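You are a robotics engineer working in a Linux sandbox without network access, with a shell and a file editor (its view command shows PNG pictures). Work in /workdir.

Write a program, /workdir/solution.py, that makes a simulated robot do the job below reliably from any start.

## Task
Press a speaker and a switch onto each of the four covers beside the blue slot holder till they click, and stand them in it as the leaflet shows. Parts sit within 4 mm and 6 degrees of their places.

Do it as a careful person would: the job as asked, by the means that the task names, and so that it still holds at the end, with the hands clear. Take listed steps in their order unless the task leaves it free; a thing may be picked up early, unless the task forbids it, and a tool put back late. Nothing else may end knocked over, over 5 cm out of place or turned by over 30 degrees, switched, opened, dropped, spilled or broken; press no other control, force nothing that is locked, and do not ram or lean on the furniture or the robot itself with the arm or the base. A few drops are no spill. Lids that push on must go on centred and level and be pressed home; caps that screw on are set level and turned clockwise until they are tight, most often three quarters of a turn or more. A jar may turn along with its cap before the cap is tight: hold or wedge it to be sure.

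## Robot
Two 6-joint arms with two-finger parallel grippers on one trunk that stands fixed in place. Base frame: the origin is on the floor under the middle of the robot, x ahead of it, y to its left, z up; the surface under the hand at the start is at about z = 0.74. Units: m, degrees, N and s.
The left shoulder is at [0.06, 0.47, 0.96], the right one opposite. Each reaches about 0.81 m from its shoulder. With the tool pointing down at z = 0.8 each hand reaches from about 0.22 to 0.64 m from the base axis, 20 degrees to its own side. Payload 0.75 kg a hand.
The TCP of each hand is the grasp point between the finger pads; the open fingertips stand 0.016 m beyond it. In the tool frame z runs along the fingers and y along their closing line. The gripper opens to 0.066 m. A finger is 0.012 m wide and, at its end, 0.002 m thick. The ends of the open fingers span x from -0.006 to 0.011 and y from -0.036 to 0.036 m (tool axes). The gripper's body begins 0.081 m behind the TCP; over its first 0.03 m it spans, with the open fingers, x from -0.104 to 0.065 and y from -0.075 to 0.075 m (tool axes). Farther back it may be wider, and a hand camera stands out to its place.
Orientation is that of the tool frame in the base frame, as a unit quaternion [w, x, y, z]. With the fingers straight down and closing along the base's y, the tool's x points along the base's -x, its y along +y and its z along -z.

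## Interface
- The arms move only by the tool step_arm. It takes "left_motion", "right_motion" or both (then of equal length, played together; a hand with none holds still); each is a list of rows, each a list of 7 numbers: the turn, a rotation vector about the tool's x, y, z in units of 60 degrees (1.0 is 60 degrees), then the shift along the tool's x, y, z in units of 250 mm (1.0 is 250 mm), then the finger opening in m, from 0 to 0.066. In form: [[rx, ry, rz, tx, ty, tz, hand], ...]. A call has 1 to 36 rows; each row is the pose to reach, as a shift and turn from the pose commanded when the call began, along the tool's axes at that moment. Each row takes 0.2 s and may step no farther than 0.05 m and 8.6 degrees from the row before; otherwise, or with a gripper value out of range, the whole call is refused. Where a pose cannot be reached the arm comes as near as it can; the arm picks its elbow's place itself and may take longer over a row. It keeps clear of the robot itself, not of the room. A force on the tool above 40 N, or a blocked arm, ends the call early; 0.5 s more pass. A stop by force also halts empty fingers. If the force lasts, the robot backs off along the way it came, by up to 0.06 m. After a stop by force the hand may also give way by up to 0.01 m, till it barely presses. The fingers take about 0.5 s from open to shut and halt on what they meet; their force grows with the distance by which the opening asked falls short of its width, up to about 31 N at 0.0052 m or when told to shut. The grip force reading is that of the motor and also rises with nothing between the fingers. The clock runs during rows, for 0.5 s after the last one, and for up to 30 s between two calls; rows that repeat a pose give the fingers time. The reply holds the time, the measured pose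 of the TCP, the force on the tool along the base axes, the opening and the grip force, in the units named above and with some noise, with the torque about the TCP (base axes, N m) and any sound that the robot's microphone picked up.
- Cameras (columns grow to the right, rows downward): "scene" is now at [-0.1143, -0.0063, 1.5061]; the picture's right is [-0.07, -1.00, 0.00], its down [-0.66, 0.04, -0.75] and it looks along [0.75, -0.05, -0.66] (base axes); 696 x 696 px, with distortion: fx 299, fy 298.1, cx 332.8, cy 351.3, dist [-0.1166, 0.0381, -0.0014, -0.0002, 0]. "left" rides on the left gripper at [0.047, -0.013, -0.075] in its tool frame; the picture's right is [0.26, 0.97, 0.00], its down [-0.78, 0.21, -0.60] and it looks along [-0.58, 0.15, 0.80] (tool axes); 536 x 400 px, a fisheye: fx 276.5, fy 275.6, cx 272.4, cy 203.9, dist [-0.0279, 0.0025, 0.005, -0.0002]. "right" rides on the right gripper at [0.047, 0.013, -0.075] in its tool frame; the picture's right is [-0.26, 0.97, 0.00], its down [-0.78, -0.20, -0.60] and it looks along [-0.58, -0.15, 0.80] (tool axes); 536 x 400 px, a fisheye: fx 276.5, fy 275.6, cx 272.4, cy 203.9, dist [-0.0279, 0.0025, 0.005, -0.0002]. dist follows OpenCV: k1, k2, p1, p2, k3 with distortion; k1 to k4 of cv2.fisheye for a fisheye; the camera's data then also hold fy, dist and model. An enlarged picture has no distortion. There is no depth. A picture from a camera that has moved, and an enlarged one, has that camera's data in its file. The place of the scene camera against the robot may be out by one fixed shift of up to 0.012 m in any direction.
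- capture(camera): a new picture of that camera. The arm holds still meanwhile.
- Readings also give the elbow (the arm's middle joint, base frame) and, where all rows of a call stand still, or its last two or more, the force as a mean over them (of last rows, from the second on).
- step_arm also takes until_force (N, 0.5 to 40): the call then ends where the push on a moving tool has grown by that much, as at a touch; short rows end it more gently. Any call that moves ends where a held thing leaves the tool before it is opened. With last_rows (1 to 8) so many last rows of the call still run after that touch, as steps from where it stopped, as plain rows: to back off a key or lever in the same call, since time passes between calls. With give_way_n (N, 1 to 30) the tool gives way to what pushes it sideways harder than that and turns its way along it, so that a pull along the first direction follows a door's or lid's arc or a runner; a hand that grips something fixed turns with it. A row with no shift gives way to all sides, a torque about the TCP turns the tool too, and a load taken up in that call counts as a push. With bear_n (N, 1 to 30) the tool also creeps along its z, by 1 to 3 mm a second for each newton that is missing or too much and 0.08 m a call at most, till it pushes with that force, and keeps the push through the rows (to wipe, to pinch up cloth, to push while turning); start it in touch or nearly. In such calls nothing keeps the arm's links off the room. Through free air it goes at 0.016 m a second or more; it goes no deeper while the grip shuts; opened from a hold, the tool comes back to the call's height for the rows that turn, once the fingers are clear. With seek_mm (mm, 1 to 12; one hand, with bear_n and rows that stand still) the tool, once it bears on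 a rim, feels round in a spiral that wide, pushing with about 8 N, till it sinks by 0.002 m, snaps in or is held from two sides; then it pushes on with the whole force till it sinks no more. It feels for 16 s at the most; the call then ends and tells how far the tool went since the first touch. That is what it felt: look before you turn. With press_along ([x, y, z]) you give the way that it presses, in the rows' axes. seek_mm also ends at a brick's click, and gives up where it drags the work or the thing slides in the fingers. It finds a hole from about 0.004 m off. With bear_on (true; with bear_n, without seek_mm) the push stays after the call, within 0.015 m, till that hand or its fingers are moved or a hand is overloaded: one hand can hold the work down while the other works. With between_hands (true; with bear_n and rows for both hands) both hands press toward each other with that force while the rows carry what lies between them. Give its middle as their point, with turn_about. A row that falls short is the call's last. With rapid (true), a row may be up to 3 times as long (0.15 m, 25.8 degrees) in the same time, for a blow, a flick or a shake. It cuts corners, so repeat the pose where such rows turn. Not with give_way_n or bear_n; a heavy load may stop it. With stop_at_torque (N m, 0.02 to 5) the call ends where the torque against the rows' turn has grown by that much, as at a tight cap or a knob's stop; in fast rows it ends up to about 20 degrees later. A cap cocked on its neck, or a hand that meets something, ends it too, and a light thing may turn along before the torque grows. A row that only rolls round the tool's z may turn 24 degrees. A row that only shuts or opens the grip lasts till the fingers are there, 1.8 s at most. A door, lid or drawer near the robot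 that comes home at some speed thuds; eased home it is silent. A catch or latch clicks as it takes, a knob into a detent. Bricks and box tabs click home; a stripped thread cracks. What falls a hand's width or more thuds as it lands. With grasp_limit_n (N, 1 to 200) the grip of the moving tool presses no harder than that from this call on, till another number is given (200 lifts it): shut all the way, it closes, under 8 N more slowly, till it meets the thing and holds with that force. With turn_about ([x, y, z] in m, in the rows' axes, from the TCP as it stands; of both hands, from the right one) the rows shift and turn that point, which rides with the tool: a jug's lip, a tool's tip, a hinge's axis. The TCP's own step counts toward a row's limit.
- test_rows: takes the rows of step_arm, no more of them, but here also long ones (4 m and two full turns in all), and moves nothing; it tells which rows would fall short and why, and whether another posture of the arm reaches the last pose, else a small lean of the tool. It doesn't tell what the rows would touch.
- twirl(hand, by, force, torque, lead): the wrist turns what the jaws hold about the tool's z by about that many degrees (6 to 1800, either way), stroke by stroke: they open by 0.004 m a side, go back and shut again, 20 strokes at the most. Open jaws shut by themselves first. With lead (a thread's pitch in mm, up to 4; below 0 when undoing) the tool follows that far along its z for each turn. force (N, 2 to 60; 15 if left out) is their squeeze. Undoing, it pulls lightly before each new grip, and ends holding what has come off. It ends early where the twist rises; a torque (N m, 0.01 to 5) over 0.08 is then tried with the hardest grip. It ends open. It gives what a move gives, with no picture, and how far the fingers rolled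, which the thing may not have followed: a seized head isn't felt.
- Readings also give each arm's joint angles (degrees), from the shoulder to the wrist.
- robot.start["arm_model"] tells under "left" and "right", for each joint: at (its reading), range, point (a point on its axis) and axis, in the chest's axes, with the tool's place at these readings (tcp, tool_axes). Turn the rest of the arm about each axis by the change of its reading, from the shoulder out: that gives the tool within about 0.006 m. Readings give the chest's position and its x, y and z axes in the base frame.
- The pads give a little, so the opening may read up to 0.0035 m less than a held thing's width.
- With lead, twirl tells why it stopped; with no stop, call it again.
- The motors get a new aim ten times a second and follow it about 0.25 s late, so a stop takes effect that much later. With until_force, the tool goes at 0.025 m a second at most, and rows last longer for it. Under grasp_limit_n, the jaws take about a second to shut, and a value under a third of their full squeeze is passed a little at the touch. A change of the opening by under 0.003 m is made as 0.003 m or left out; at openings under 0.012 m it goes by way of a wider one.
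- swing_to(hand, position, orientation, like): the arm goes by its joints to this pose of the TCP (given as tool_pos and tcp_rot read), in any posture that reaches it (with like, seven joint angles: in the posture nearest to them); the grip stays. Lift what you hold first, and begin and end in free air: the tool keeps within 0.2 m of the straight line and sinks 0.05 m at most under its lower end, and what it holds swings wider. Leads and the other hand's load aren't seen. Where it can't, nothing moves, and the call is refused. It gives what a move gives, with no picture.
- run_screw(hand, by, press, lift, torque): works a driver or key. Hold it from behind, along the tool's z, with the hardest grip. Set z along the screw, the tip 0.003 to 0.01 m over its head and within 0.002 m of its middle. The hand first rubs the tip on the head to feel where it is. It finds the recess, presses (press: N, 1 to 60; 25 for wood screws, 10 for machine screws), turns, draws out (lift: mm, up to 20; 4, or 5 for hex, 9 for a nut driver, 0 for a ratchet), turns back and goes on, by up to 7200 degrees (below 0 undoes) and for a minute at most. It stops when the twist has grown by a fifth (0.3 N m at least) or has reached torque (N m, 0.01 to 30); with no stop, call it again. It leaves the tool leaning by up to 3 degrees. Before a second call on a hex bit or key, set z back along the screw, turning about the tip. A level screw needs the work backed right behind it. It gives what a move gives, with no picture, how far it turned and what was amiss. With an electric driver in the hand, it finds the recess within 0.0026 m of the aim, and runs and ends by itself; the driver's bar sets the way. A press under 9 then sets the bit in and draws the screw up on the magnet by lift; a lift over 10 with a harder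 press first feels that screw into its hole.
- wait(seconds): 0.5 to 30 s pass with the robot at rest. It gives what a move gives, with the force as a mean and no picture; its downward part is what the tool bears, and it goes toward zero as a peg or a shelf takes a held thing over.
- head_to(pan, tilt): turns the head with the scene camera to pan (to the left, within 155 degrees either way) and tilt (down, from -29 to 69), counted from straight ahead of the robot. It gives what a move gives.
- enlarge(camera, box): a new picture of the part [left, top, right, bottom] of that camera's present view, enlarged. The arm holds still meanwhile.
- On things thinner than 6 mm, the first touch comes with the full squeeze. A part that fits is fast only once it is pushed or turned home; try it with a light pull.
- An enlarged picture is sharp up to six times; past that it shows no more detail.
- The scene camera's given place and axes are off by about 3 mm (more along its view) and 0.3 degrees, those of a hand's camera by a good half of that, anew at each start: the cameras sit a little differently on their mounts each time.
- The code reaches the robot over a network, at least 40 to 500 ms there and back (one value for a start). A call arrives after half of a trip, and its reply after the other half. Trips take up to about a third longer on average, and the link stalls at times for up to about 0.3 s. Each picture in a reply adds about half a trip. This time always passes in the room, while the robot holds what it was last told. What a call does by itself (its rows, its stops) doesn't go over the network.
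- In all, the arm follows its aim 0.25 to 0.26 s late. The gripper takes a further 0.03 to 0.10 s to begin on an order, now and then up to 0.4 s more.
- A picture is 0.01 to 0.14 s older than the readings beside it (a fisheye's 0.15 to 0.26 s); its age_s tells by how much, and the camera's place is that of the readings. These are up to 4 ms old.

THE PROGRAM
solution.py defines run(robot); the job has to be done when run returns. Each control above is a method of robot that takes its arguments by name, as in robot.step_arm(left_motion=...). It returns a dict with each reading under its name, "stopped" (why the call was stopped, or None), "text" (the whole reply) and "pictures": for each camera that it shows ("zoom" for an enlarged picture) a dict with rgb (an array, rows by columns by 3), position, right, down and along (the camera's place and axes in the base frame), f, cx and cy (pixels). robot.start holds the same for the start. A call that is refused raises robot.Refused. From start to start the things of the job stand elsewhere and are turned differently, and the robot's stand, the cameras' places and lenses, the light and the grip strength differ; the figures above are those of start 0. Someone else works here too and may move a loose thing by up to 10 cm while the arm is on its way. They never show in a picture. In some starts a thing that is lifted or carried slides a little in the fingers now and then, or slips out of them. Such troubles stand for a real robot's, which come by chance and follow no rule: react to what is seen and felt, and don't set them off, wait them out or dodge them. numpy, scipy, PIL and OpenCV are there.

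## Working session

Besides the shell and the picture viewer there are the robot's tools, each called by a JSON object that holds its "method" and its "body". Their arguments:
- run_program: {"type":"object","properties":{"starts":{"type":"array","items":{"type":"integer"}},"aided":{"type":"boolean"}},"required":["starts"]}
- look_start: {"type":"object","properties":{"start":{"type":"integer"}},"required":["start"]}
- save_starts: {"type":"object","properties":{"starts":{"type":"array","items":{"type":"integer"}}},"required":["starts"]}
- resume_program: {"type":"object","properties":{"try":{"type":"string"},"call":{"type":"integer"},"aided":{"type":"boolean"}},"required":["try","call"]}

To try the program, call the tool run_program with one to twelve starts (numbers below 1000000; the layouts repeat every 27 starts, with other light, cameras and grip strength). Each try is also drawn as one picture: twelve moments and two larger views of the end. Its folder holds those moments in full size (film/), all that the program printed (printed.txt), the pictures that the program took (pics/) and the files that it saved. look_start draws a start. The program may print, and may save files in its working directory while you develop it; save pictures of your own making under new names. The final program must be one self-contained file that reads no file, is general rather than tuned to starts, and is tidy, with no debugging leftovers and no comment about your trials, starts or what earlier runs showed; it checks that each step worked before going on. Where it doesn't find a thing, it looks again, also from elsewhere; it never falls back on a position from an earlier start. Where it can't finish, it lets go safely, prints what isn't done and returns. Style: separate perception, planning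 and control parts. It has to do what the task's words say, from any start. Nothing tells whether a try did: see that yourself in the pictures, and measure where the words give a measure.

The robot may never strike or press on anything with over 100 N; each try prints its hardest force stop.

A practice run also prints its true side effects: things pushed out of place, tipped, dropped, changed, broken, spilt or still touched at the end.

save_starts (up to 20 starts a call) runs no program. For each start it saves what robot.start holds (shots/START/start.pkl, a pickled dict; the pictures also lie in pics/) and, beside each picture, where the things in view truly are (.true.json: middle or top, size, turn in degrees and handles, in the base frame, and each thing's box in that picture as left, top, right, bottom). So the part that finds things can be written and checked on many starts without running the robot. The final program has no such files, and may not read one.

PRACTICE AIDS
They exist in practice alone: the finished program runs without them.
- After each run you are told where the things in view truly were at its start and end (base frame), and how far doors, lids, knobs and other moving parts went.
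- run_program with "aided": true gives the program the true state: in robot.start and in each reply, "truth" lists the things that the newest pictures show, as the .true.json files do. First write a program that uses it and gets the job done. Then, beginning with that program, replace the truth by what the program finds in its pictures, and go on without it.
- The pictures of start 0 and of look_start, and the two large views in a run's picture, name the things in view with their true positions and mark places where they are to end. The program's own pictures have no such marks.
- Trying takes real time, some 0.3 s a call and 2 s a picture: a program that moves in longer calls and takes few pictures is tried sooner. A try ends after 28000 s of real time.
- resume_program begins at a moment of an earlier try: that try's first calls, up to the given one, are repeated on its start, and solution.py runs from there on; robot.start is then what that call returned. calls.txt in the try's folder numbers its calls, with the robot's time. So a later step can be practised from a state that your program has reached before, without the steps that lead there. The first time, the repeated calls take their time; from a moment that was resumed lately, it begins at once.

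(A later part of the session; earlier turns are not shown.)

```bash
cd /workdir && cat src/c_models.py src/d_finding.py
```

```text
# ======================================================================================
# Perception, part 2: the shapes of the things.
# ======================================================================================

class Shape:
    """A body made of blocks (low corner, high corner and, if turned, a pose).

    Called with an eye's place it serves as a model: it gives the edges seen from there.
    """
    CORNERS = np.array(list(itertools.product((0, 1), repeat=3)))
    EDGES = [(a, a + b) for a in range(8) for b in (1, 2, 4) if not a & b]

    def __init__(self, blocks, spacing, least=3.0):
        self.solids, self.corners, edges, self.least = [], [], [], least
        for low, high, *T in blocks:
            T = T[0] if T else np.eye(4)
            corners = apply(T, np.where(self.CORNERS, high, low))
            self.solids.append(Solid.box(low, high).placed(T))
            self.corners.append(corners)
            edges += [segment(corners[a], corners[b], spacing) for a, b in self.EDGES
                      if np.linalg.norm(corners[a] - corners[b]) > 1.2 * spacing]
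        self.points, self.tangents = join(edges)

    def hides(self, eye, points):
        return np.any([solid.grown(-0.03).hides(eye, points) for solid in self.solids], 0)

    def __call__(self, eye):
        seen = ~self.hides(eye, self.points)
        return [(self.points[seen], self.tangents[seen], colour, 0, self.least)]

    def outline(self, eye, margin):
        """The edges with nothing of the body within `margin` on their outer side, running anticlockwise."""
        points, tangents = self(eye)[0][:2]
        outward = margin * unit(np.cross(points - eye, tangents))
        free = [~self.hides(eye, eye + 9 * (points + s * outward - eye))
                & ~self.hides(eye, eye + 9 * (points + 0.15 * s * outward - eye)) for s in (1, -1)]
        one_side = free[0] != free[1]
        return points[one_side], (tangents * np.where(free[0], 1, -1)[:, None])[one_side]


def rounded_outline(half, radius, spacing):
    parts = []
    for k, corner in enumerate([(1, 1), (-1, 1), (-1, -1), (1, -1)]):
        centre, out = np.r_[(half - radius) * corner, 0], turn(z=90 * k)[:3, 1]
        following = np.r_[(half - radius) * (-corner[1], corner[0]), 0]
        parts += [circle(centre, radius, 2, 90 * k, 90 * k + 90),
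                  segment(centre + radius * out, following + radius * out, spacing)]
    return join(parts)


def window(centre, half, spacing, z=0.0):
    corners = [np.r_[centre + np.array(half) * c, z] for c in [(1, 1), (1, -1), (-1, -1), (-1, 1)]]
    return join([segment(0.85 * a + 0.15 * b, 0.15 * a + 0.85 * b, spacing)
                 for a, b in zip(corners, corners[1:] + corners[:1])])


# Fingers, in the tool's frame: wedges that meet at their tips.
TIP = np.array([3.35, 0.0, 15.65])
TIP_WIDTH, TIP_THICKNESS = 9.9, 1.55


def finger_solids(opening):
    solids = []
    for s in (1, -1):
        normals = np.array([[0, 0, 1], [0, 0, -1], [1, 0, 0.19], [-1, 0, 0.35], [0, -s, -0.1], [0, s, 0.46]])
        inner = TIP + (0, s * opening / 2, 0)
        solids.append(Solid(normals, normals @ inner + (0, 97, TIP_WIDTH / 2, TIP_WIDTH / 2, 0, TIP_THICKNESS)))
    return solids


def fingers(opening):
    near, far = (TIP + (s * TIP_WIDTH / 2, opening / 2 - 0.1, 0) for s in (1, -1))
    outer = near + (0, TIP_THICKNESS, 0)
    points, tangents = join([segment(outer + np.array([0.19, 0.46, -1]) * 30, outer, 1.0),
                             segment(0.9 * near + 0.1 * far, 0.1 * near + 0.9 * far, 0.7),
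                             segment(far, far + np.array([-0.35, 0.1, -1]) * 40, 1.5)])
    edges = join([(points * (1, s, 1), tangents * (s, 1, s)) for s in (1, -1)])
    return lambda eye: [(*edges, brightness, 1, 5.0)]


# Cover: origin under the middle of the plate, y toward the battery end, z toward the parts.
COVER_HALF = np.array([62.5, 75.0])
PLATE = 1.8
COVER_BLOCKS = [Solid.box((-58, 29, 0), (53, 48, 18.5)), Solid.box((-58, 48, 0), (54, 69.5, 18.5))]
COVER_SLOT = np.array([45.1, -7.9])
COVER_TERMINALS = np.array([(50, 38.3, 18), (-4, 57, 18), (-56, 38, 18), (-56, 57, 18)])
COVER_OUTLINE = join([rounded_outline(COVER_HALF, 9.0, 3.0),
                      window(COVER_SLOT, (2.1, 5.4), 2.0), window((-36.1, 20.9), (4.3, 3.4), 2.0)])


def lying_cover(eye):
    points, tangents = COVER_OUTLINE[0] + (0, 0, PLATE), COVER_OUTLINE[1]
    seen = ~np.any([block.hides(eye, points) for block in COVER_BLOCKS], 0)
    return [(points[seen], tangents[seen], greenness, 1, 3.0)]


# Speaker: origin under its middle, z toward the magnet, the copper tab toward -y.
SPEAKER_RADIUS, SPEAKER_RIM, SPEAKER_HEIGHT = 11.45, 2.9, 5.8
SPEAKER_TAB = np.array([0.0, -9.1, 3.7])
SPEAKER_SOLIDS = [Solid.disc((0, 0), SPEAKER_RADIUS, 0, SPEAKER_RIM), Solid.disc((0, 0), 7.0, 0, SPEAKER_HEIGHT)]


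def speaker(eye):
    foot, rim, magnet = (circle((0, 0, z), radius, 60) for z, radius in
                         ((0, SPEAKER_RADIUS), (SPEAKER_RIM, SPEAKER_RADIUS), (SPEAKER_HEIGHT, 6.8)))
    points, tangents = join([foot, rim, magnet, window(SPEAKER_TAB[:2], (4.7, 1.4), 0.5, SPEAKER_TAB[2])])
    seen = ~np.any([solid.grown(-0.3).hides(eye, points) for solid in SPEAKER_SOLIDS], 0)
    return [(points[seen], tangents[seen], colour, 0, 3.0)]


# Switch: origin in the middle of the flange's knob side, z toward the pins, the knob toward -y.
SWITCH_HALF = np.array([3.45, 13.7])
SWITCH_BLOCKS = [((-3.25, -13.7, 0), (3.25, 13.7, 0.55)), ((-3.45, -8.6, 0), (3.45, 8.6, 6.0)),
                 ((-3.3, -8.5, 6.0), (3.3, 8.5, 6.8)), ((-1.6, -4.65, -4.25), (1.6, -0.75, 0))]
SWITCH_PINS = [((x - 0.2, y - 0.4, 6.8), (x + 0.2, y + 0.4, 10.15)) for x in (-1.45, 1.45) for y in (-6, -2, 2, 6)]
SWITCH = Shape(SWITCH_BLOCKS + SWITCH_PINS, 0.7)

# Holder: origin on the table under its middle, the label toward -y. A slot's origin is the middle of its floor.
HOLDER_HALF, HOLDER_TOP = np.array([71.9, 89.5]), 2.9
HOLDER_LABEL = np.array([0.0, -86.0, HOLDER_TOP])
SLOTS = [shift(0, -71.65 + 45 * k, HOLDER_TOP) @ turn(x=-11.8) for k in range(4)]
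HOLDER = Shape([((*-HOLDER_HALF, 0), (*HOLDER_HALF, HOLDER_TOP)),
                (HOLDER_LABEL - (20, 3.5, 0.01), HOLDER_LABEL + (20, 3.5, 0.01))]
               + [((-67.9, 2, 0), (67.9, 6.95, 36.1), slot) for slot in SLOTS]
               + [((-67.9, -7.2, -2), (67.9, -6.2, 23.9), slot) for slot in SLOTS], 5.0)


def holder_outline(eye):
    return [(*HOLDER.outline(eye, 3.0), blueness, -1, 3.0)]


# Parts board: origin on the table under its middle, the speakers' pedestals toward +y.
BOARD_HALF, BOARD_TOP = np.array([72.0, 43.0]), 6.0
BOARD_COLUMNS = (-54, -18, 18, 54)
PEDESTALS = [shift(x, 22, 13) for x in BOARD_COLUMNS]
BOARD = Shape([((*-BOARD_HALF, 0), (*BOARD_HALF, BOARD_TOP))]
              + [((x - 4, y - 4, BOARD_TOP), (x + 4, y + 4, 14)) for x in BOARD_COLUMNS for y in (-30.5, -9.5)], 2.0)


# ======================================================================================
# Perception, part 3: finding the things in a picture.
# ======================================================================================

def slack(across, turning, height=0.01, tilt=0.01):
    """How far a thing that lies on the table may be from its guessed pose."""
    return (across, across, height, tilt, tilt, turning)


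def levelled(T, eye, z=TABLE):
    """The pose T slid along the line of sight to the height z and laid flat."""
    p = eye + (T[:3, 3] - eye) * (z - eye[2]) / (T[2, 3] - eye[2])
    return flat(p[0], p[1], yaw_of(T), z)


def tint(rgb, a, b):
    return (rgb[..., a] - rgb[..., b]) / (rgb[..., a] + rgb[..., b] + 10)


def off_mat(rgb):
    """1 where a colour is not green or blue, falling to 0 on the mats and the holder."""
    return np.clip((0.22 - tint(rgb, 1, 0)) / 0.12, 0, 1)


def patch(view, T, radius):
    """The colours within a square about the origin of the pose T."""
    across = np.linspace(-radius, radius, 9)
    return view.rectified(T, across, across).reshape(-1, 3)


class TopView:
    """A part of a picture laid flat on a level plane."""

    def __init__(self, view, centre, half, z, grain):
        self.grain, self.z = grain, z
        self.xs, self.ys = (np.arange(c - half, c + half, grain) for c in centre[:2])
        self.rgb = view.rectified(shift(z=z), self.xs, self.ys)
        self.points = np.stack(np.broadcast_arrays(self.xs[None, :], self.ys[:, None], z), -1)
        self.seen = view.shows(self.points.reshape(-1, 3)).reshape(self.rgb.shape[:2])

    def rectangles(self, inside, outside, half, count):
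        """The best places for a rectangle filled with the `inside` map and bordered by the `outside` map."""
        inside, outside = (np.where(self.seen, m, 0.5).astype(np.float32) for m in (inside, outside))
        across = self.grain * np.arange(-(n := int((np.hypot(*half) + 12) / self.grain)), n + 1)
        grid = np.stack(np.meshgrid(across, across), -1)
        yaws, scores = np.arange(0, 180, 4), []
        for yaw in yaws:
            beyond = (np.abs(grid @ turn(z=yaw)[:2, :2]) - half).max(-1)
            masks = (beyond < 0, (beyond < 0) & (beyond > -10), (beyond > 0) & (beyond < 10))
            scores.append(sum(cv2.filter2D(m, -1, np.float32(mask / mask.sum()), borderType=cv2.BORDER_CONSTANT)
                              for m, mask in zip((inside, inside, outside), masks)) / 3)
        best, which, found = np.max(scores, 0), np.argmax(scores, 0), []
        for _ in range(count):
            at = np.unravel_index(best.argmax(), best.shape)
            found.append((float(best[at]), flat(*self.points[at][:2], yaws[which[at]])))
            best[np.linalg.norm(self.points - self.points[at], axis=-1) < 1.6 * min(half)] = 0
        return found


def reaches(view, point, widest):
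    """Shrinking widths of edge searches in pixels, the first one `widest` mm at that point."""
    first = max(3.0, widest * view.f[0] / np.linalg.norm(point - view.eye))
    return np.geomspace(first, 2.0, 3 + int(np.log2(first)))


def battery_end_shows(view, T):
    """How plainly the battery terminals and the switch's slot lie where this pose has them."""
    spots = [brightness(patch(view, T @ shift(*p), 3.5)) for p in COVER_TERMINALS]
    return (np.mean([np.log((s.max() + 5) / (np.median(s) + 5)) for s in spots])
            + np.max(1 - off_mat(patch(view, T @ shift(*COVER_SLOT, 1), 3))) / 2)


def find_covers(view, centre, half, count, tilt=0.3):
    top = TopView(view, centre, half, TABLE + PLATE, 3.0)
    bare = off_mat(top.rgb)
    value = brightness(top.rgb)[..., 0]
    mat = np.median(value[top.seen & (bare < 0.5)]) if (top.seen & (bare < 0.5)).any() else 100
    found = []
    for score, T in top.rectangles(bare * np.clip(2.6 - 1.5 * value / mat, 0, 1), 1 - bare, COVER_HALF, count):
        if score > 0.68:
            fits = [Fit([view], lying_cover, T @ turn(z=a), slack(8, 4, 8, tilt), reaches(view, T[:3, 3], 9))
                    for a in (0, 180)]
            fit = max(fits, key=lambda f: battery_end_shows(view, f.T))
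            if fit.share > 0.5 and fit.hits > 40:
                found.append(fit)
    return found


def find_holder(view):
    """Finds the blue holder by its white label."""
    blue = np.uint8((tint(view.rgb, 2, 1) > 0.15) & (tint(view.rgb, 2, 0) > 0.25))
    count, labels, stats, middles = cv2.connectedComponentsWithStats(blue)
    if count < 2:
        return None
    biggest = 1 + stats[1:, cv2.CC_STAT_AREA].argmax()
    hull = cv2.fillConvexPoly(np.zeros_like(blue), cv2.convexHull(cv2.findNonZero(np.uint8(labels == biggest))), 1)
    white = np.uint8(hull & (view.rgb[..., 0] > 0.8 * np.median(view.rgb[labels == biggest][:, 2])))
    count, labels, stats, _ = cv2.connectedComponentsWithStats(white)
    if count < 2:
        return None
    label = view.on_level(np.argwhere(labels == 1 + stats[1:, cv2.CC_STAT_AREA].argmax())[:, ::-1], TABLE + HOLDER_TOP)
    along = np.linalg.svd(label - label.mean(0), full_matrices=False)[2][0]
    T = flat(*label.mean(0)[:2], np.degrees(np.arctan2(along[1], along[0])))
    if apply(inv(T), view.on_level(middles[biggest], TABLE + 20))[1] < 0:
        T = T @ turn(z=180)
    return fit_holder(view, T @ shift(y=-HOLDER_LABEL[1]), slack(5, 4, 8, 0.3), 8)


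def fit_holder(view, guess, room, widest):
    rough = Fit([view], holder_outline, guess, room, reaches(view, guess[:3, 3], widest))
    fit = Fit([view], HOLDER, rough.T, room, (2, 2))
    return fit if rough.share > 0.4 and fit.share > 0.4 else None


def fit_cover(view, guess, room, widest):
    fit = Fit([view], lying_cover, guess, room, reaches(view, guess[:3, 3], widest))
    return fit if fit.share > 0.65 and fit.hits > 40 else None


def find_board(view, centre, half):
    top = TopView(view, centre, half, TABLE + BOARD_TOP, 2.0)
    bare, value = off_mat(top.rgb), brightness(top.rgb)[..., 0]
    white = bare * np.clip(4 * value / np.percentile(value[top.seen], 97) - 1.8, 0, 1)
    fits = [Fit([view], BOARD, T @ turn(z=a), slack(4, 3), reaches(view, T[:3, 3], 4))
            for score, T in top.rectangles(white, 1 - bare, BOARD_HALF, 2) if score > 0.65 for a in (0, 180)]
    return max(fits, key=lambda f: f.hits, default=None)
```

```bash
cd /workdir && cat src/e_arm.py src/f_calibration.py src/g_planning.py src/h_task.py
```

```text
# ======================================================================================
# Control: one arm with its gripper and camera. Poses are true ones, not those of the readings.
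# ======================================================================================

class Trouble(Exception):
    """A step did not work."""


class Stopped(Trouble):
    """A move was ended early by the robot."""


OPEN = 66.0
STIFFNESS = np.array([43.0, 284.0, 284.0, 10.4, 37.0, 10.4])     # of the joints, N m per radian


class Arm:
    def __init__(self, robot, side):
        self.robot, self.side = robot, side
        self.sign = 1 if side == "left" else -1
        self.chain = Chain(robot.start["arm_model"][side], robot.start["chest position"])
        self.shoulder = self.chain.points[1]
        self.offsets, self.base = np.zeros(6), np.eye(4)
        self.read(robot.start)
        self.lens = View(robot.start["pictures"][side])
        self.given_mount = inv(self.chain.forward(self.q)) @ self.lens.T
        self.mount = self.given_mount
        self.command, self.asked_opening = self.q.copy(), self.opening
        self.heading = np.zeros(6)

    # ---- readings

    def read(self, reply):
        def value(name):
            return np.array(reply[f"{self.side}_{name}"], float)

        self.q = value("joint angles")[Chain.USED]
        self.refine(pose(from_quaternion(value("tcp_rot")), 1000 * value("tool_pos")), 12)
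        self.opening = 1000 * float(value("opening"))
        self.force = value("mean force" if f"{self.side}_mean force" in reply else "ft_force")

    def refine(self, T, turn_weight):
        """Sharpens the rounded joint angles with a reading of the tool's pose."""
        reached, J = self.chain.jacobian(self.q)
        error = np.r_[T[:3, 3] - reached[:3, 3], rotvec(T[:3, :3] @ reached[:3, :3].T)]
        weights = np.repeat([10, turn_weight], 3)
        self.q = self.q + np.linalg.lstsq(np.vstack([J * weights[:, None], 25 * np.eye(6)]),
                                          np.r_[error * weights, np.zeros(6)], rcond=None)[0]

    def place(self, q):
        return self.base @ self.chain.forward(q + self.offsets)

    @property
    def tool(self):
        return self.place(self.q)

    def bearing(self, point):
        return np.degrees(np.arctan2(point[1] - self.shoulder[1], point[0] - self.shoulder[0]))

    def look(self, point, span):
        """An enlarged picture, about `span` mm wide at that point."""
        self.lens.T = self.tool @ self.mount
        size = np.array(self.lens.rgb.shape[1::-1])
        half = min(self.lens.f[0] * span / 2 / np.linalg.norm(point - self.lens.eye), size[1] / 2)
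        middle = np.clip(self.lens.pixels(np.asarray(point, float)), half, size - half)
        box = [int(a) for a in np.r_[middle - half, middle + half]]
        view = View(self.robot.enlarge(camera=self.side, box=box)["pictures"]["zoom"])
        self.refine(view.T @ inv(self.given_mount), 12)
        view.T = self.tool @ self.mount
        view.screens = [solid.grown(0.5).placed(self.tool) for solid in finger_solids(self.opening)]
        return view

    # ---- kinematics

    def solve(self, T, near):
        q = self.chain.inverse(inv(self.base) @ T, near + self.offsets)
        return None if q is None else q - self.offsets

    def posture(self, T, near=None):
        """The elbow-up joint angles for a pose that lie nearest to `near`; None if there are none."""
        near = self.q if near is None else near
        for bend in (70, -40):
            q = self.solve(T, np.array([-self.bearing(T[:3, 3]), 20, 80, 0, bend, 0]))
            if q is not None:
                options = [wrap(q), wrap(q * (1, 1, 1, 1, -1, 1) + (0, 0, 0, 180, 0, 180))]
                options = [self.solve(T, o) for o in options if self.chain.room(o) > 3 and abs(o[3]) < 135]
                options = [o for o in options if o is not None and o[2] > 12]
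                if options:
                    return min(options, key=lambda o: np.abs(o - near).sum() + abs(o[3]))
        return None

    def line(self, T, q, pace):
        """Joint angles along the straight line from the posture q to the pose T."""
        start, path = self.place(q), []
        distance, angle = gap(start, T)
        for t in easing(max(distance / pace, angle * 3 / pace)):
            q = self.solve(blend(start, T, t), q)
            if q is None or self.chain.room(q) < 1:
                raise Trouble(f"the {self.side} arm cannot reach {T[:3, 3].round()}")
            path.append(q)
        return path

    def sweep(self, goal, q, pace):
        """Joint angles evenly from the posture q to the posture `goal`."""
        distance = gap(self.place(q), self.place(goal))[0]
        return [q + t * (goal - q) for t in easing(max(distance / pace, np.abs(goal - q).max() * 3 / pace))]

    @staticmethod
    def play_of(q):
        """How far the command must lie from a joint to move it backward and forward."""
        return (np.array([-0.12, -1.85 - 0.023 * q[1], -0.7, -0.1, -0.1, -0.05]),
                np.array([0.14, -0.25, 0.0, 0.1, 0.1, 0.05]))

    # ---- moves

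    def send(self, commands, **options):
        """Plays joint commands as rows; gives the robot's replies as one text."""
        text = ""
        for first in range(0, len(commands), 36):
            origin = inv(self.chain.forward(self.command))
            poses = [origin @ self.chain.forward(c) for c in commands[first:first + 36]]
            rows = [[float(a) for a in np.r_[rotvec(T) / 60, T[:3, 3] / 250, self.asked_opening / 1000]] for T in poses]
            steps = np.array([gap(a, b) for a, b in zip([np.eye(4)] + poses, poses)])
            if (steps > (48, 8.3)).any():
                options["rapid"] = True
            reply = self.robot.step_arm(**{f"{self.side}_motion": rows}, **options)
            self.read(reply)
            self.command = np.array(commands[first:first + 36][-1])
            text += reply["text"]
            if reply["stopped"]:
                self.command = self.q.copy()
                raise Stopped(f"{self.side} arm: {reply['stopped']}")
        return text

    def lead(self, path):
        """Commands that make the joints follow a path in spite of their friction."""
        commands, command, before = [], self.command, self.q
        for k, q in enumerate(path):
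            low, high = self.play_of(q)
            way = np.sign(q - before) * (np.abs(q - before) > 0.01)
            ahead = np.where(way > 0, high, low)
            taken_up = np.where(way != 0, before + ahead, command)
            if k == 0 and np.abs(taken_up - command).max() > 0.8:
                commands.append(taken_up)
            command, before = np.where(way != 0, q + ahead, command), q
            self.heading = np.where(way != 0, way, self.heading)
            commands.append(command)
        return commands

    def follow(self, path):
        self.send(self.lead(path))

    def move(self, *poses, pace=35):
        """Along straight lines through the poses, `pace` mm a row at most."""
        path = [self.q]
        for T in poses:
            path += self.line(T, path[-1], pace)
        self.follow(path[1:])

    def travel(self, T, height, pace=50, goal=None):
        """To a pose by way of free air: up to `height`, across by the joints, and down."""
        def raised(T):
            return shift(z=max(0, height - T[2, 3])) @ T

        goal = self.posture(T) if goal is None else goal
        if goal is None:
            raise Trouble(f"the {self.side} arm cannot reach {T[:3, 3].round()}")
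        up = [self.q] + self.line(raised(self.tool), self.q, pace)
        down = self.line(raised(T), goal, pace)[::-1] + [goal]
        self.follow(up[1:] + self.sweep(down[0], up[-1], pace) + down[1:])

    def swing(self, T):
        """By the robot's own joint move, which also makes the commanded pose known."""
        q = self.posture(T)
        command = q + np.mean(self.play_of(q), 0)
        aimed = self.chain.forward(command)
        self.read(self.robot.swing_to(hand=self.side, position=[float(a) for a in aimed[:3, 3] / 1000],
                                      orientation=to_quaternion(aimed),
                                      like=[float(a) for a in np.insert(q, 2, 0)]))
        self.command, self.heading = command, np.zeros(6)

    def inner_command(self):
        """The joint command that the robot holds: its wrist settles a little off the turn asked."""
        aimed, command = self.chain.forward(self.command)[:3, 3], np.r_[self.command[:3], self.q[3:]]
        for _ in range(2):
            T, J = self.chain.jacobian(command)
            command[:3] += np.linalg.solve(J[:3, :3], aimed - T[:3, 3])
        return command

    def nudge(self, goal, point=TIP):
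        """A short shift, with no turn asked, that brings a point of the tool to the goal."""
        inner = self.inner_command()
        low, high = self.play_of(self.q)
        lag = inner - self.q
        low = np.where((self.heading < 0) & (lag < low + 0.3) | (lag < low), lag, low)
        high = np.where((self.heading > 0) & (lag > high - 0.3) | (lag > high), lag, high)
        low[3:] = high[3:] = 0
        rates = np.linalg.inv(self.chain.jacobian(inner)[1])[:, :3]

        def outcome(by):
            return np.clip(self.q, inner + rates @ by - high, inner + rates @ by - low)

        wanted = goal - apply(self.tool, point)
        by = least_squares(lambda by: np.r_[apply(self.place(outcome(by)), point) - goal, 0.03 * (by - wanted)],
                           wanted, x_scale=5.0).x
        start, before = self.chain.forward(self.command), self.q
        count = 1 + int(np.linalg.norm(by) / 3)
        self.send([self.chain.inverse(shift(*by * (k + 1) / count) @ start, self.command) for k in range(count)])
        self.heading = np.where(np.abs(self.q - before) > 0.03, np.sign(self.q - before), self.heading)

    def approach(self, T, way, stages=(7, 3.5, 0), point=TIP):
        """Comes to a pose along `way`, in steps that each take out the error of the one before."""
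        self.move(shift(*(-stages[0] * np.asarray(way))) @ T, pace=20)
        for back in stages[1:]:
            self.nudge(apply(T, point) - back * np.asarray(way), point)

    def pushing(self, force):
        """The change of the joint command that makes the resting tool push with that force."""
        return np.degrees(np.degrees(self.chain.jacobian(self.q)[1][:3].T @ force) / 1000 / STIFFNESS)

    def grip(self, opening, limit=200):
        self.asked_opening = opening
        self.send([self.command], grasp_limit_n=limit)


def easing(rows):
    """Fractions of a way that takes about so many rows at full pace, with a gentle start and end."""
    count = int(np.ceil(rows))
    if rows < 0.15:
        return np.ones(1)
    speeds = np.r_[0.4, np.ones(count), 0.45, 0.12]
    return np.cumsum(speeds) / speeds.sum()


# ======================================================================================
# Perception, part 4: where the hands and their cameras truly are.
# ======================================================================================

def calibrate_mount(arm):
    """Finds the camera's place on the hand from a picture of the fingertips."""
    view = arm.look(apply(arm.tool, TIP - (0, 0, 8)), 80)
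    view.screens = []
    fit = Fit([view], fingers(arm.opening), arm.tool, (3, 3, 3, 0.1, 0.1, 0.1), reaches(view, arm.tool[:3, 3], 5))
    if fit.share < 0.6:
        return False
    arm.mount = inv(fit.T) @ view.T
    return True


class Calibration:
    """Estimates the arms' joint offsets, and the places of marks on the table, from sightings of the marks."""
    SPREAD = np.array([0.6, 0.6, 0.6, 0.12, 0.12, 0.12])
    LIKELY = np.array([1, 1, 1, 3, 3, 2, 3, 3, 3, 0.5, 0.5, 0.5])

    def __init__(self, arms, marks):
        self.arms, self.first, self.marks = arms, list(marks), list(marks)
        self.sightings = []
        self.values = np.zeros(12 * len(arms) + 3 * len(marks))

    def note(self, arm, view, mark, fit):
        weights = np.linalg.inv(np.linalg.cholesky(fit.covariance + np.diag(self.SPREAD ** 2)))
        self.sightings.append((arm, arm.q.copy(), mark, inv(fit.T) @ view.T @ inv(arm.mount), weights))

    def adopt(self, values):
        for arm, own in zip(self.arms, values[:12 * len(self.arms)].reshape(-1, 12)):
            centre = shift(400, 0, TABLE)
            arm.offsets, arm.base = own[:6], centre @ step(own[6:]) @ inv(centre)
        self.marks = [T @ flat(*own, 0) for T, own in zip(self.first, values[12 * len(self.arms):].reshape(-1, 3))]

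    def misfits(self):
        return np.array([weights @ unstep(seen @ inv(arm.place(q)) @ self.marks[mark])
                         for arm, q, mark, seen, weights in self.sightings]).reshape(-1, 6)

    def solve(self):
        likely = np.r_[np.tile(self.LIKELY, len(self.arms)), np.tile([10, 10, 1], len(self.marks))]

        def errors(values):
            self.adopt(values)
            return np.r_[(self.misfits() * trust).ravel(), values / likely]

        trust = 1.0
        for _ in range(3):
            e = errors(self.values)
            J = np.stack([(errors(self.values + 1e-3 * d) - e) * 1e3 for d in np.eye(len(likely))], 1)
            self.values = self.values - np.linalg.lstsq(J, e, rcond=None)[0]
            self.adopt(self.values)
            trust = 1 / np.sqrt(1 + (self.misfits() ** 2).sum(1, keepdims=True) / 25)


# ======================================================================================
# Planning
# ======================================================================================

def rest_pose(arm):
    return aim((330, 450 * arm.sign, 950))


def viewpoint(arm, point, distance, yaw, lean, slant=15):
    """The tool pose at which the camera sees a point `slant` degrees off the tool's axis, toward the fingers."""
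    T = aim((0, 0, 0), yaw, lean)
    sight = arm.mount[:3, 3] + distance * unit(np.array([-np.tan(np.radians(slant)), 0.1 * arm.sign, 1]))
    return shift(*(point - T[:3, :3] @ sight)) @ T


# ======================================================================================
# The job
# ======================================================================================

class Job:
    def __init__(self, robot):
        self.robot = robot
        self.left, self.right = self.arms = [Arm(robot, side) for side in SIDES]
        self.scene_shift = np.eye(4)

    def overview(self, point, span):
        """An enlarged picture of the scene camera, about `span` mm wide at that point."""
        self.robot.head_to(pan=0, tilt=52)
        wide = View(self.robot.capture(camera="scene")["pictures"]["scene"])
        middle, half = wide.pixels(np.asarray(point, float)), wide.f[0] * span / 2 / np.linalg.norm(point - wide.eye)
        box = [int(a) for a in np.r_[middle - half, middle + half]]
        view = View(self.robot.enlarge(camera="scene", box=box)["pictures"]["zoom"])
        view.T = self.scene_shift @ view.T
        return view

    def survey(self):
        for arm in self.arms:
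            arm.asked_opening = 44
            arm.swing(aim((400, 420 * arm.sign, 960), -20 * arm.sign, 60))
            arm.grip(44)
            if not calibrate_mount(arm):
                raise Trouble("fingers not seen")
            arm.asked_opening = OPEN
            arm.travel(rest_pose(arm), 900)
        view = self.overview((530, 130, TABLE), 400)
        self.holder = levelled(find_holder(view).T, view.eye)
        centre = apply(self.holder, (260, -60, 0))
        view = self.overview(centre, 680)
        self.covers = [levelled(fit.T, view.eye) for fit in find_covers(view, centre, 330, 6)]

    def calibrate(self):
        marks = [self.holder] + self.covers
        calibration = Calibration(self.arms, marks)
        for arm in self.arms:
            covers = sorted(range(1, len(marks)), key=lambda k: np.linalg.norm(marks[k][:2, 3] - arm.shoulder[:2]))
            other = 0 if arm is self.left else covers[1]
            for mark, roll, lean in ((covers[0], 0, 15), (covers[0], 70, 15), (other, 60, 20), (other, 0, 0),
                                     (other, -70, 20), (covers[2 if other else 1], 0, 40)):
                point = calibration.marks[mark][:3, 3]
                poses = [viewpoint(arm, point, 250 + 40 * k, arm.bearing(point) + (roll * 0.7 ** k) * arm.sign,
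                                   lean + 7 * k) for k in range(4)]
                poses = [T for T in poses if arm.posture(T) is not None]
                if not poses:
                    continue
                arm.travel(poses[0], 880)
                view = arm.look(point, 290)
                if any(s[0] is arm for s in calibration.sightings):
                    fit = (fit_cover if mark else fit_holder)(view, calibration.marks[mark], slack(10, 3, 10, 3), 14)
                else:
                    fit = min(find_covers(view, point, 150, 2, tilt=4), key=lambda f: gap(f.T, marks[mark])[0])
                if fit:
                    calibration.note(arm, view, mark, fit)
                    calibration.solve()
            arm.travel(rest_pose(arm), 900)
        self.scene_shift = shift(*np.mean([a[:3, 3] - b[:3, 3] for a, b in zip(calibration.marks, marks)], 0))
        self.holder, *self.covers = calibration.marks
        self.calibration = calibration
```

```bash
cd /workdir && cat dev/harness.py dev/lib.py dev/x5.py mk.sh dev/show.py; ls runs
```

```text
import pickle,os,json,time,traceback
np.set_printoptions(precision=2,suppress=True,linewidth=200)
def startno(): return int(os.getcwd().split('start')[-1])
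LOG=[]; _out=open('log.txt','a'); CALLS=[0]; NOW=[0]
def say(*a):
    print('[%d %.0fs]'%(CALLS[0],NOW[0]),*[('%.2f'%x if isinstance(x,float) else x) for x in a],file=_out,flush=True)
class Spy:
    def __init__(s,robot): s._r=robot; s.start=robot.start; s.Refused=robot.Refused
    def __getattr__(s,n):
        f=getattr(s._r,n)
        def g(**k):
            r=f(**k); CALLS[0]+=1; NOW[0]=r.get('time',NOW[0]); s.last=r
            if r.get('stopped'): say('STOP',r['stopped'])
            if any(w in r['text'].lower() for w in('click','thud','sound','crack','heard')): say('SOUND',[l for l in r['text'].split('\n') if any(w in l.lower() for w in('click','thud','sound','crack','heard'))])
            return r
        return g
_send=Arm.send
def _s(s,C,**k):
    q0=s.q.copy(); c0=s.command.copy()
    try: return _send(s,C,**k)
    finally: LOG.append(dict(h=s.side,q0=q0,c0=c0,C=np.array(C),q=s.q.copy(),F=s.force,o=s.opening,call=CALLS[0],tool=s.tool))
Arm.send=_s
_follow=Arm.follow
def _f(s,path):
    _follow(s,path); LOG[-1]['path']=np.array(path); d=s.tool; g=s.place(path[-1])
    if VERB: say('  go',s.side,g[:3,3].round(),'err',apply(d,TIP)-apply(g,TIP),rotvec(d@inv(g)))
Arm.follow=_f
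_nudge=Arm.nudge
def _n(s,goal,point=TIP):
    w=goal-apply(s.tool,point); _nudge(s,goal,point)
    if VERB: say('  nudge',s.side,w,'left',goal-apply(s.tool,point),'Fz',float(s.force[2]))
Arm.nudge=_n
_look=Arm.look; VIEWS={}
def _l(s,p,span):
    v=_look(s,p,span); v.call=CALLS[0]; VIEWS[CALLS[0]]=dict(T=v.T.copy(),tool=s.tool,o=s.opening,h=s.side,p=np.array(p),q=s.q.copy()); return v
Arm.look=_l
VERB=True
def keep(job,name):
    st={k:v for k,v in job.__dict__.items() if k not in('robot','arms','left','right','calibration')}
    pickle.dump((CALLS[0],st,[{k:v for k,v in a.__dict__.items() if k not in('robot','lens','chain')} for a in job.arms],job._start),open(name+'.pkl','wb')); say('kept',name)
def restore(robot,f):
    n,st,arms,start=pickle.load(open('/workdir/runs/'+f+'.pkl','rb')); now=robot.start; robot.start=start; job=Job(robot); job.__dict__.update(st); CALLS[0]=n
    for a,d in zip(job.arms,arms): a.__dict__.update(d)
    return job
def run(robot):
    robot=Spy(robot)
    try: experiment(robot)
    except Exception: say(traceback.format_exc()); print(traceback.format_exc()[-300:])
    finally: pickle.dump((LOG,VIEWS),open('log.pkl','wb'))
def begin(robot):
    job=Job(robot); job._start=robot.start; return job
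import pickle,glob,json,sys,os,time
for _f in sorted(glob.glob('/workdir/src/*.py')): exec(compile(open(_f).read(),_f,'exec'))
np.set_printoptions(precision=2,suppress=True,linewidth=220)
def plot(series,w=400,h=300,title=''):
    im=np.full((h,w,3),255,np.uint8); X=np.concatenate([s[0] for s in series]);Y=np.concatenate([s[1] for s in series])
    x0,x1,y0,y1=X.min(),X.max()+1e-9,Y.min(),Y.max()+1e-9
    for k,(x,y) in enumerate(series):
        P=np.c_[10+(np.array(x)-x0)/(x1-x0)*(w-20),h-10-(np.array(y)-y0)/(y1-y0)*(h-35)].astype(np.int32); c=[(200,0,0),(0,130,0),(0,0,220),(0,0,0),(200,120,0),(150,0,150)][k%6]
        cv2.polylines(im,[P],False,c,1,cv2.LINE_AA)
        for p in P: cv2.circle(im,tuple(p),2,c,-1)
    cv2.putText(im,'%s x %.2f..%.2f y %.2f..%.2f'%(title,x0,x1,y0,y1),(5,15),0,0.45,(0,0,0)); return im
def save(ims,cols=3,f='/tmp/m.png',size=None):
    if size: ims=[cv2.resize(i,(size,i.shape[0]*size//i.shape[1]),interpolation=cv2.INTER_AREA) for i in ims]
    h=max(i.shape[0] for i in ims); w=max(i.shape[1] for i in ims); cols=min(cols,len(ims))
    W=np.zeros((h*((len(ims)+cols-1)//cols),w*cols,3),np.uint8)
    for k,i in enumerate(ims): W[k//cols*h:k//cols*h+i.shape[0],k%cols*w:k%cols*w+i.shape[1]]=i
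    cv2.imwrite(f,W[:,:,::-1])
def bright(rgb,g=1.8): return (255*np.clip(rgb/255.*g,0,1)**.7).astype(np.uint8)
def dots(im,pts,col=(255,0,0),scale=1,r=10):
    for p in pts:
        if np.all(abs(p)<3000): cv2.circle(im,tuple(int(x) for x in ((p+.5)*scale-.5)*16),r,col,-1,cv2.LINE_AA,4)
    return im
def picture(f):
    d=json.load(open(f[:-4]+'.json')); d['rgb']=cv2.imread(f)[:,:,::-1].copy(); return d
def views(run):
    LOG,V=pickle.load(open('/workdir/runs/%s/log.pkl'%run,'rb')); out={}
    F=[f for f in sorted(glob.glob('/workdir/runs/%s/pics/*_zoom.png'%run)) if json.load(open(f[:-4]+'.json'))['position'][2]<1.4]
    for (n,d),f in zip(V.items(),F[-len(V):]):
        v=View(picture(f)); v.T=d['T']; v.__dict__.update(tool=d['tool'],o=d['o'],h=d['h'],p=d['p'],q=d['q']); v.screens=[s.grown(.5).placed(d['tool']) for s in finger_solids(d['o'])]; out[n]=v
    return out
def overlay(v,model,T,g=1.2,col=(255,0,0),im=None,r=9):
    im=bright(v.rgb,g) if im is None else im
    for P,*_ in model(apply(inv(T),v.eye)):
        P=apply(T,P); dots(im,v.pixels(P[v.shows(P)]),col,r=r)
    return im
def label(im,t): cv2.putText(im,str(t),(4,16),0,.55,(255,255,0),2); return im
def tipat(T): return T@shift(*-TIP)
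def experiment(robot):
    job=begin(robot); job.survey(); job.calibrate(); c=job.calibration; L,R=job.arms
    for a,v in zip(job.arms,c.values[:24].reshape(2,12)): say(a.side,v)
    for s,m in zip(c.sightings,c.misfits()): say(s[0].side,s[2],m)
    ctr=apply(job.holder,(0,-180,0)); job.board=find_board(job.overview(ctr,400),ctr,200).T; say(job.board[:3,3])
    keep(job,'cal')
    C=min(job.covers,key=lambda T:np.linalg.norm(T[:2,3]-(400,-50))); W=flat(385,-45,90)
    for a in (0,180):
        G=tipat(shift(-14,49,4.5)@turn(z=a)@DOWN); q0=R.posture(C@G); q1=R.posture(W@G); say(a,q0,q1)
        if q0 is not None and q1 is not None: break
    R.asked_opening=54; R.travel(shift(z=90)@C@G,880); v=R.look(C[:3,3],260); f=fit_cover(v,C,slack(3,1,1,.3),5); say(f.share,unstep(inv(C)@f.T)); C=f.T
    R.approach(C@G,(0,0,-1),(8,0)); R.look(apply(R.tool,TIP),200); R.grip(0); say('grip',R.opening,inv(C)@R.tool); R.look(apply(R.tool,TIP),200)
    R.move(shift(z=40)@R.tool); say('F',R.force); v=R.look(apply(R.tool,TIP),300); f=Fit([v],lying_cover,R.tool@inv(G),(3,3,3,5,5,3),reaches(v,R.tool[:3,3],6)); say('in hand',f.share,f.hits,unstep(G@inv(R.tool)@f.T)); job.overview(R.tool[:3,3],400)
    G2=inv(f.T)@R.tool
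    R.travel(shift(z=30)@W@G2,0,pace=30); R.approach(W@G2,(0,0,-1),(6,2,-1)); R.grip(54); R.move(shift(z=90)@R.tool); v=R.look(W[:3,3],260); f=fit_cover(v,W,slack(3,1,1,.3),5); say(f.share,unstep(inv(W)@f.T)); job.W=W=f.T
    R.travel(rest_pose(R),900); keep(job,'fetched')
    S=job.board@PEDESTALS[3]; GS=tipat(shift(0,0,1.0)@turn(z=90)@DOWN); say('tool x in speaker',GS[:3,0])
    L.asked_opening=32; L.travel(shift(z=35)@S@GS,860); v=L.look(S[:3,3],55); f=Fit([v],speaker,S,slack(3,5,1,.3),reaches(v,S[:3,3],3.5)); say('speaker',f.share,unstep(inv(S)@f.T)); S=f.T
    L.approach(S@GS,(0,0,-1)); v=L.look(S[:3,3],55); f=Fit([v],speaker,S,slack(1,3,1,.3),reaches(v,S[:3,3],1.5)); say('speaker',f.share,unstep(inv(S)@f.T))
    L.grip(0,15); say('grip',L.opening); L.move(shift(z=40)@L.tool); v=L.look(apply(L.tool,TIP),45); f=Fit([v],speaker,L.tool@inv(GS),(1,1,1,5,5,5),reaches(v,S[:3,3],1.5)); say('in hand',f.share,unstep(GS@inv(L.tool)@f.T),np.sqrt(np.diag(f.covariance)))
    job.GS=GS2=inv(f.T)@L.tool; seat=shift(36.1,56,16.3)
    L.travel(W@shift(0,-55,60)@seat@GS2,830); v=L.look(apply(W,(20,10,0)),220); f=fit_cover(v,W,slack(3,1,1,.3),5); say('cover',f.share,f.hits,unstep(inv(W)@f.T),np.sqrt(np.diag(f.covariance))); job.W=W=f.T
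    keep(job,'hover')
    T=W@seat@GS2; L.move(shift(z=25)@T); L.approach(shift(z=3)@T,(0,0,-1),(8,4,0)); L.look(apply(L.tool,TIP),60)
    for z in (1.5,.5,0): L.nudge(apply(shift(z=z)@T,TIP))
    L.look(apply(L.tool,TIP),60); L.grip(30); L.look(apply(L.tool,TIP),60); L.move(shift(z=20)@L.tool); L.grip(0); L.look(apply(W@seat,(0,0,0)),60)
    P=tipat(W@seat@shift(z=5.8)@turn(z=90)@DOWN); L.approach(P,(0,0,-1),(8,3,0)); c0=L.command.copy()
    for F in (4,8,12,16,20,25,30):
        L.send([c0+L.pushing(np.array([0,0,-F]))]*2); say(F,L.force,apply(inv(W@seat)@L.tool,TIP),robot.last['text'][-200:] if F==30 else '')
    L.send([c0]); L.move(shift(z=30)@L.tool); L.grip(OPEN); L.look(apply(W@seat,(0,0,0)),60); keep(job,'pressed')
cat /workdir/src/*.py /workdir/dev/harness.py /workdir/dev/$1.py > /workdir/solution.py; python3 -m py_compile /workdir/solution.py
exec(open('/workdir/dev/lib.py').read())
V=views(sys.argv[1]); a,b=int(sys.argv[2]),int(sys.argv[3]); size=int(sys.argv[4]) if len(sys.argv)>4 else 320
save([label(bright(v.rgb,1.15),n) for n,v in V.items() if a<=n<=b],1600//size,size=size)
002_start0
003_start0
004_start0
005_start1
005_start2
005_start3
005_start4
006_start0
006_start27
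006_start54
006_start81
007_start0
007_start27
007_start54
007_start81
008_start0
008_start1
008_start2
008_start27
008_start3
008_start4
009_start1
009_start4
010_start0
010_start1
010_start2
010_start3
010_start4
010_start5
010_start6
010_start7
010_start8
010_start9
011_start0
012_start0
```

View /workdir/start0/pics/000_scene.png

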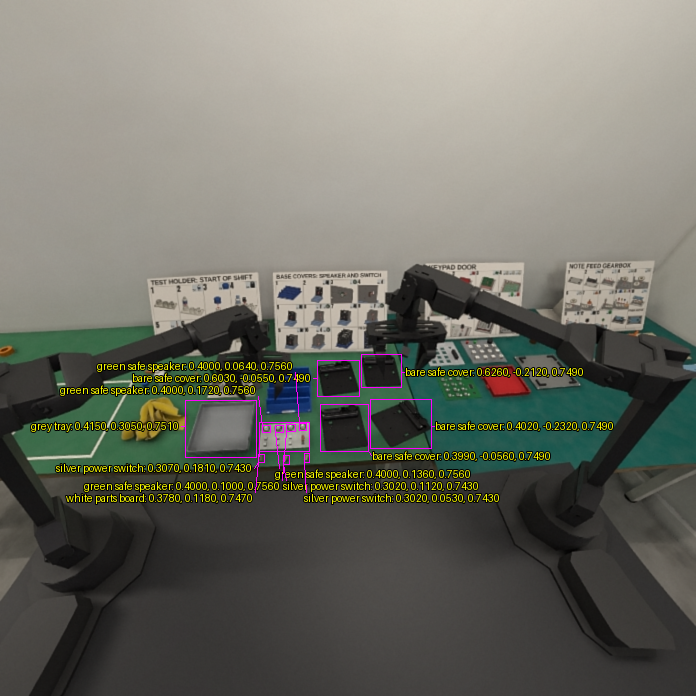

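```bash
cd /workdir && cat start0/pics/000_scene.true.json 2>/dev/null | head -c 5000; ls start0/pics shots/0 shots/0/pics; cat runs/012_start0/log.txt | head -120; cat runs/012_start0/printed.txt | tail -40
```

```text
shots/0:
pics
start.pkl

shots/0/pics:
000_left.json
000_left.png
000_left.true.json
000_right.json
000_right.png
000_right.true.json
000_scene.json
000_scene.png
000_scene.true.json

start0/pics:
000_left.json
000_left.png
000_right.json
000_right.png
000_scene.json
000_scene.png
[4 7s]   go left [330. 450. 950.] err [-0.35 -0.09  0.33] [ 0.17 -0.35 -0.  ]
[8 15s]   go right [ 330. -450.  950.] err [-0.24 -0.21  1.26] [ 0.05 -0.29 -0.16]
[15 22s]   go left [359. -26. 895.] err [ 0.47  1.96 -1.16] [ 0.35  0.05 -0.02]
[17 25s]   go left [291. -60. 919.] err [-0.93  0.54 -2.06] [ 0.3   0.12 -0.35]
[19 28s]   go left [491.  56. 889.] err [ 0.07  0.18 -1.8 ] [-0.06  0.17 -0.21]
[21 31s]   go left [502. 128. 939.] err [-0.58  0.46 -1.32] [0.13 0.18 0.2 ]
[23 34s]   go left [564. 183. 889.] err [-0.54  0.32 -2.03] [0.27 0.11 0.29]
[25 38s]   go left [512.   6. 855.] err [-0.4   0.15 -0.95] [ 0.34  0.15 -0.35]
[27 42s]   go left [330. 450. 950.] err [1.46 0.62 0.56] [-0.16 -0.18  0.15]
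[28 45s]   go right [ 350. -272.  895.] err [-1.07 -1.04  1.28] [-0.05 -0.06 -0.18]
[30 48s]   go right [ 356. -192.  895.] err [-0.15  0.28  0.9 ] [0.32 0.02 0.16]
[32 51s]   go right [325. -40. 889.] err [-0.79 -0.79 -0.54] [ 0.03  0.19 -0.17]
[34 54s]   go right [377. -67. 905.] err [ 0.6 -0.3 -1.3] [-0.02 -0.21 -0.08]
[36 57s]   go right [ 424. -127.  889.] err [ 0.24 -0.1   0.43] [-0.09 -0.04  0.05]
[38 61s]   go right [ 517. -266.  855.] err [ 0.87 -0.65  0.9 ] [-0.04 -0.16 -0.06]
[40 65s]   go right [ 330. -450.  950.] err [ 0.67 -0.34  0.63] [-0.   -0.36  0.17]
[40 65s] left [ 0.2   0.32 -0.18 -0.9   1.32  0.49  2.54 -1.5   1.54  0.3   0.39 -0.38]
[40 65s] right [-0.99  0.   -0.75  2.55  2.11  0.34  0.38 -2.52 -0.8   0.46  0.68  0.26]
[40 65s] left 2 [ 0.08  0.34 -0.87  0.28 -0.74 -0.19]
[40 65s] left 2 [ 0.02  0.06 -0.72  0.72 -0.57  0.07]
[40 65s] left 0 [  3.01 -13.79  15.26 -21.51   1.24   4.04]
[40 65s] left 0 [-0.09  0.63 -0.81 -4.54  0.99 -0.31]
[40 65s] left 3 [-0.18  0.06  1.43  1.58  0.37  0.02]
[40 65s] right 1 [-0.23  0.02  0.52  0.16  0.33  0.26]
[40 65s] right 1 [ 0.12 -0.08 -0.21 -0.39 -0.26 -0.17]
[40 65s] right 2 [-0.2  -0.65  0.05  0.22  0.31  0.2 ]
[40 65s] right 2 [ 0.22 -0.16  1.07  0.72  0.74 -0.29]
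[40 65s] right 2 [ 0.25  1.05  0.29 -0.19 -1.06  0.31]
[40 65s] right 4 [ -1.51   8.33 -31.99  12.33 -18.43  -5.88]
[43 66s] [373.33 111.78 740.  ]
[43 66s] kept cal
[43 66s] 0 [ 49.21  60.5   48.55  -3.38  69.44 134.93] [ 57.93  44.75  80.67  -3.58  53.27 -32.6 ]
[44 71s]   go right [446. -45. 850.] err [ 0.43 -1.45 -0.99] [-0.27  0.02  0.05]
[45 71s] 0.99 [ 0.72 -0.77 -1.44  0.06 -0.1   0.06]
[46 73s]   go right [446. -46. 767.] err [-0.04 -0.82 -1.13] [-0.05  0.16 -0.16]
[47 74s]   nudge right [ 0.04  0.82 -6.87] left [0.59 1.69 1.61] Fz 2.50
[49 76s] grip 34.60 [[-1.    0.01  0.   -9.17]
 [ 0.01  1.   -0.   48.65]
 [-0.   -0.   -1.   18.59]
 [ 0.    0.    0.    1.  ]]
[51 78s]   go right [445. -48. 797.] err [-0.04  0.76 -0.08] [ 0.29 -0.28  0.02]
[51 78s] F [ 0.4  0.1 -4.9]
[52 78s] in hand 0.66 60 [-2.54  2.06  0.92  0.93  0.83 -0.51]
[56 85s]   go right [338. -54. 788.] err [ 0.03 -0.26  0.13] [-0.01  0.05  0.18]
[57 86s]   go right [338. -54. 764.] err [-1.01 -0.67 -1.25] [-0.1  -0.11 -0.07]
[58 87s]   nudge right [ 1.01  0.67 -2.75] left [ 1.27  0.97 -0.19] Fz 1.90
[59 88s]   nudge right [ 1.27  0.97 -3.19] left [ 0.89  0.48 -0.58] Fz 4.60
[61 91s]   go right [338. -53. 848.] err [-0.67  0.36 -1.05] [0.07 0.16 0.03]
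[62 91s] 0.97 [-0.59  1.91 -0.16  0.03 -0.    0.03]
[63 96s]   go right [ 330. -450.  950.] err [ 0.   -0.23  0.59] [0.14 0.15 0.29]
[63 96s] kept fetched
[63 96s] tool x in speaker [-0. -1. -0.]
[64 100s]   go left [399.  58. 805.] err [ 0.16 -0.56  0.13] [-0.01 -0.15 -0.18]
[65 100s] speaker 0.14 [ 0.23  1.85 -0.25  0.03 -0.08 -2.97]
[66 102s]   go left [401.  58. 776.] err [-0.32  0.85 -0.65] [0.22 0.22 0.23]
[67 102s]   nudge left [ 0.32 -0.85 -2.85] left [ 0.29 -0.72  0.12] Fz 2.10
[68 104s]   nudge left [ 0.29 -0.72 -3.38] left [-0.67 -0.34 -0.16] Fz 3.50
[69 104s] speaker 0.03 [-0.15 -0.    0.01  0.    0.01  0.  ]
[70 106s] grip 4.90
[71 108s]   go left [404.  58. 809.] err [-0.54  0.49 -0.94] [0.26 0.22 0.09]
[72 108s] in hand 0.11 [ 0.28 -0.52 -0.02  1.89 -0.01 -0.93] [0.12 0.18 0.73 1.43 1.12 1.67]
[73 113s]   go left [378. -10. 833.] err [ 0.13  0.71 -1.87] [ 0.25 -0.03  0.36]
[74 113s] cover 0.98 126 [ 0.73  1.27  0.01  0.13 -0.23 -0.09] [0.08 0.08 0.24 0.2  0.23 0.07]
[74 113s] kept hover
[75 114s]   go left [322.  -9. 798.] err [ 0.58 -0.28  0.4 ] [-0.12 -0.   -0.03]
[76 116s]   go left [322.  -9. 784.] err [-0.89  1.53 -1.17] [ 0.48  0.13 -0.16]
[77 117s]   nudge left [ 0.89 -1.54 -2.83] left [ 0.54 -0.61  1.54] Fz 1.40
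[78 118s]   nudge left [ 0.54 -0.61 -2.46] left [-0.19  0.52 -0.45] Fz 1.30
[80 119s]   nudge left [ 1.31  0.73 -2.03] left [-0.04 -0.04  0.35] Fz 1.60
[81 120s]   nudge left [-0.04 -0.04 -0.65] left [ 0.05 -0.04 -0.01] Fz 1.60
[82 120s]   nudge left [ 0.05 -0.04 -0.51] left [ 0.08 -0.06 -0.08] Fz 2.40
[86 128s]   go left [321. -10. 793.] err [ 1.07  1.37 -2.69] [0.44 0.1  0.14]
[89 131s]   go left [323.  -9. 786.] err [-0.27  1.16 -1.55] [0.58 0.1  0.39]
[90 132s]   nudge left [ 0.27 -1.16 -3.45] left [ 0.19 -1.06 -0.79] Fz 2.40
[91 133s]   nudge left [ 0.19 -1.06 -3.79] left [ 0.04 -0.8  -1.07] Fz 4.60
[92 134s] 4 [ 3.  -6.1 13.7] [ 0.43 -0.17  6.55] 
[93 135s] 8 [ 3.7 -7.3 16.5] [-0.1  -0.33  6.67] 
[94 136s] 12 [ 2.7 -4.  17.6] [-0.18 -0.37  6.6 ] 
[95 137s] 16 [ 5.3 -8.8 20.9] [ 0.03 -0.25  6.6 ] 
[96 138s] 20 [ 0.6 -2.3 23. ] [ 0.23 -0.16  6.4 ] 
[97 139s] 25 [ 1.3 -3.  26.1] [ 0.69 -0.16  6.01] 
[98 140s] 30 [ 0.3 -2.  28.7] [ 1.07 -0.03  5.85] ts allow a turn about the tool's z of: [50.0, -290.0]
chest position: [-0.0004, -0.0003, 0.96]
chest axes: [[1.0, 0.0, 0.0003], [0.0, 1.0, 0.0001], [-0.0003, -0.0001, 1.0]]
head pan, tilt: [0.0, 52.0]
[100 142s]   go left [322.  -8. 808.] err [-0.24  0.46 -0.98] [0.23 0.24 0.03]
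[102 143s] kept pressed
```

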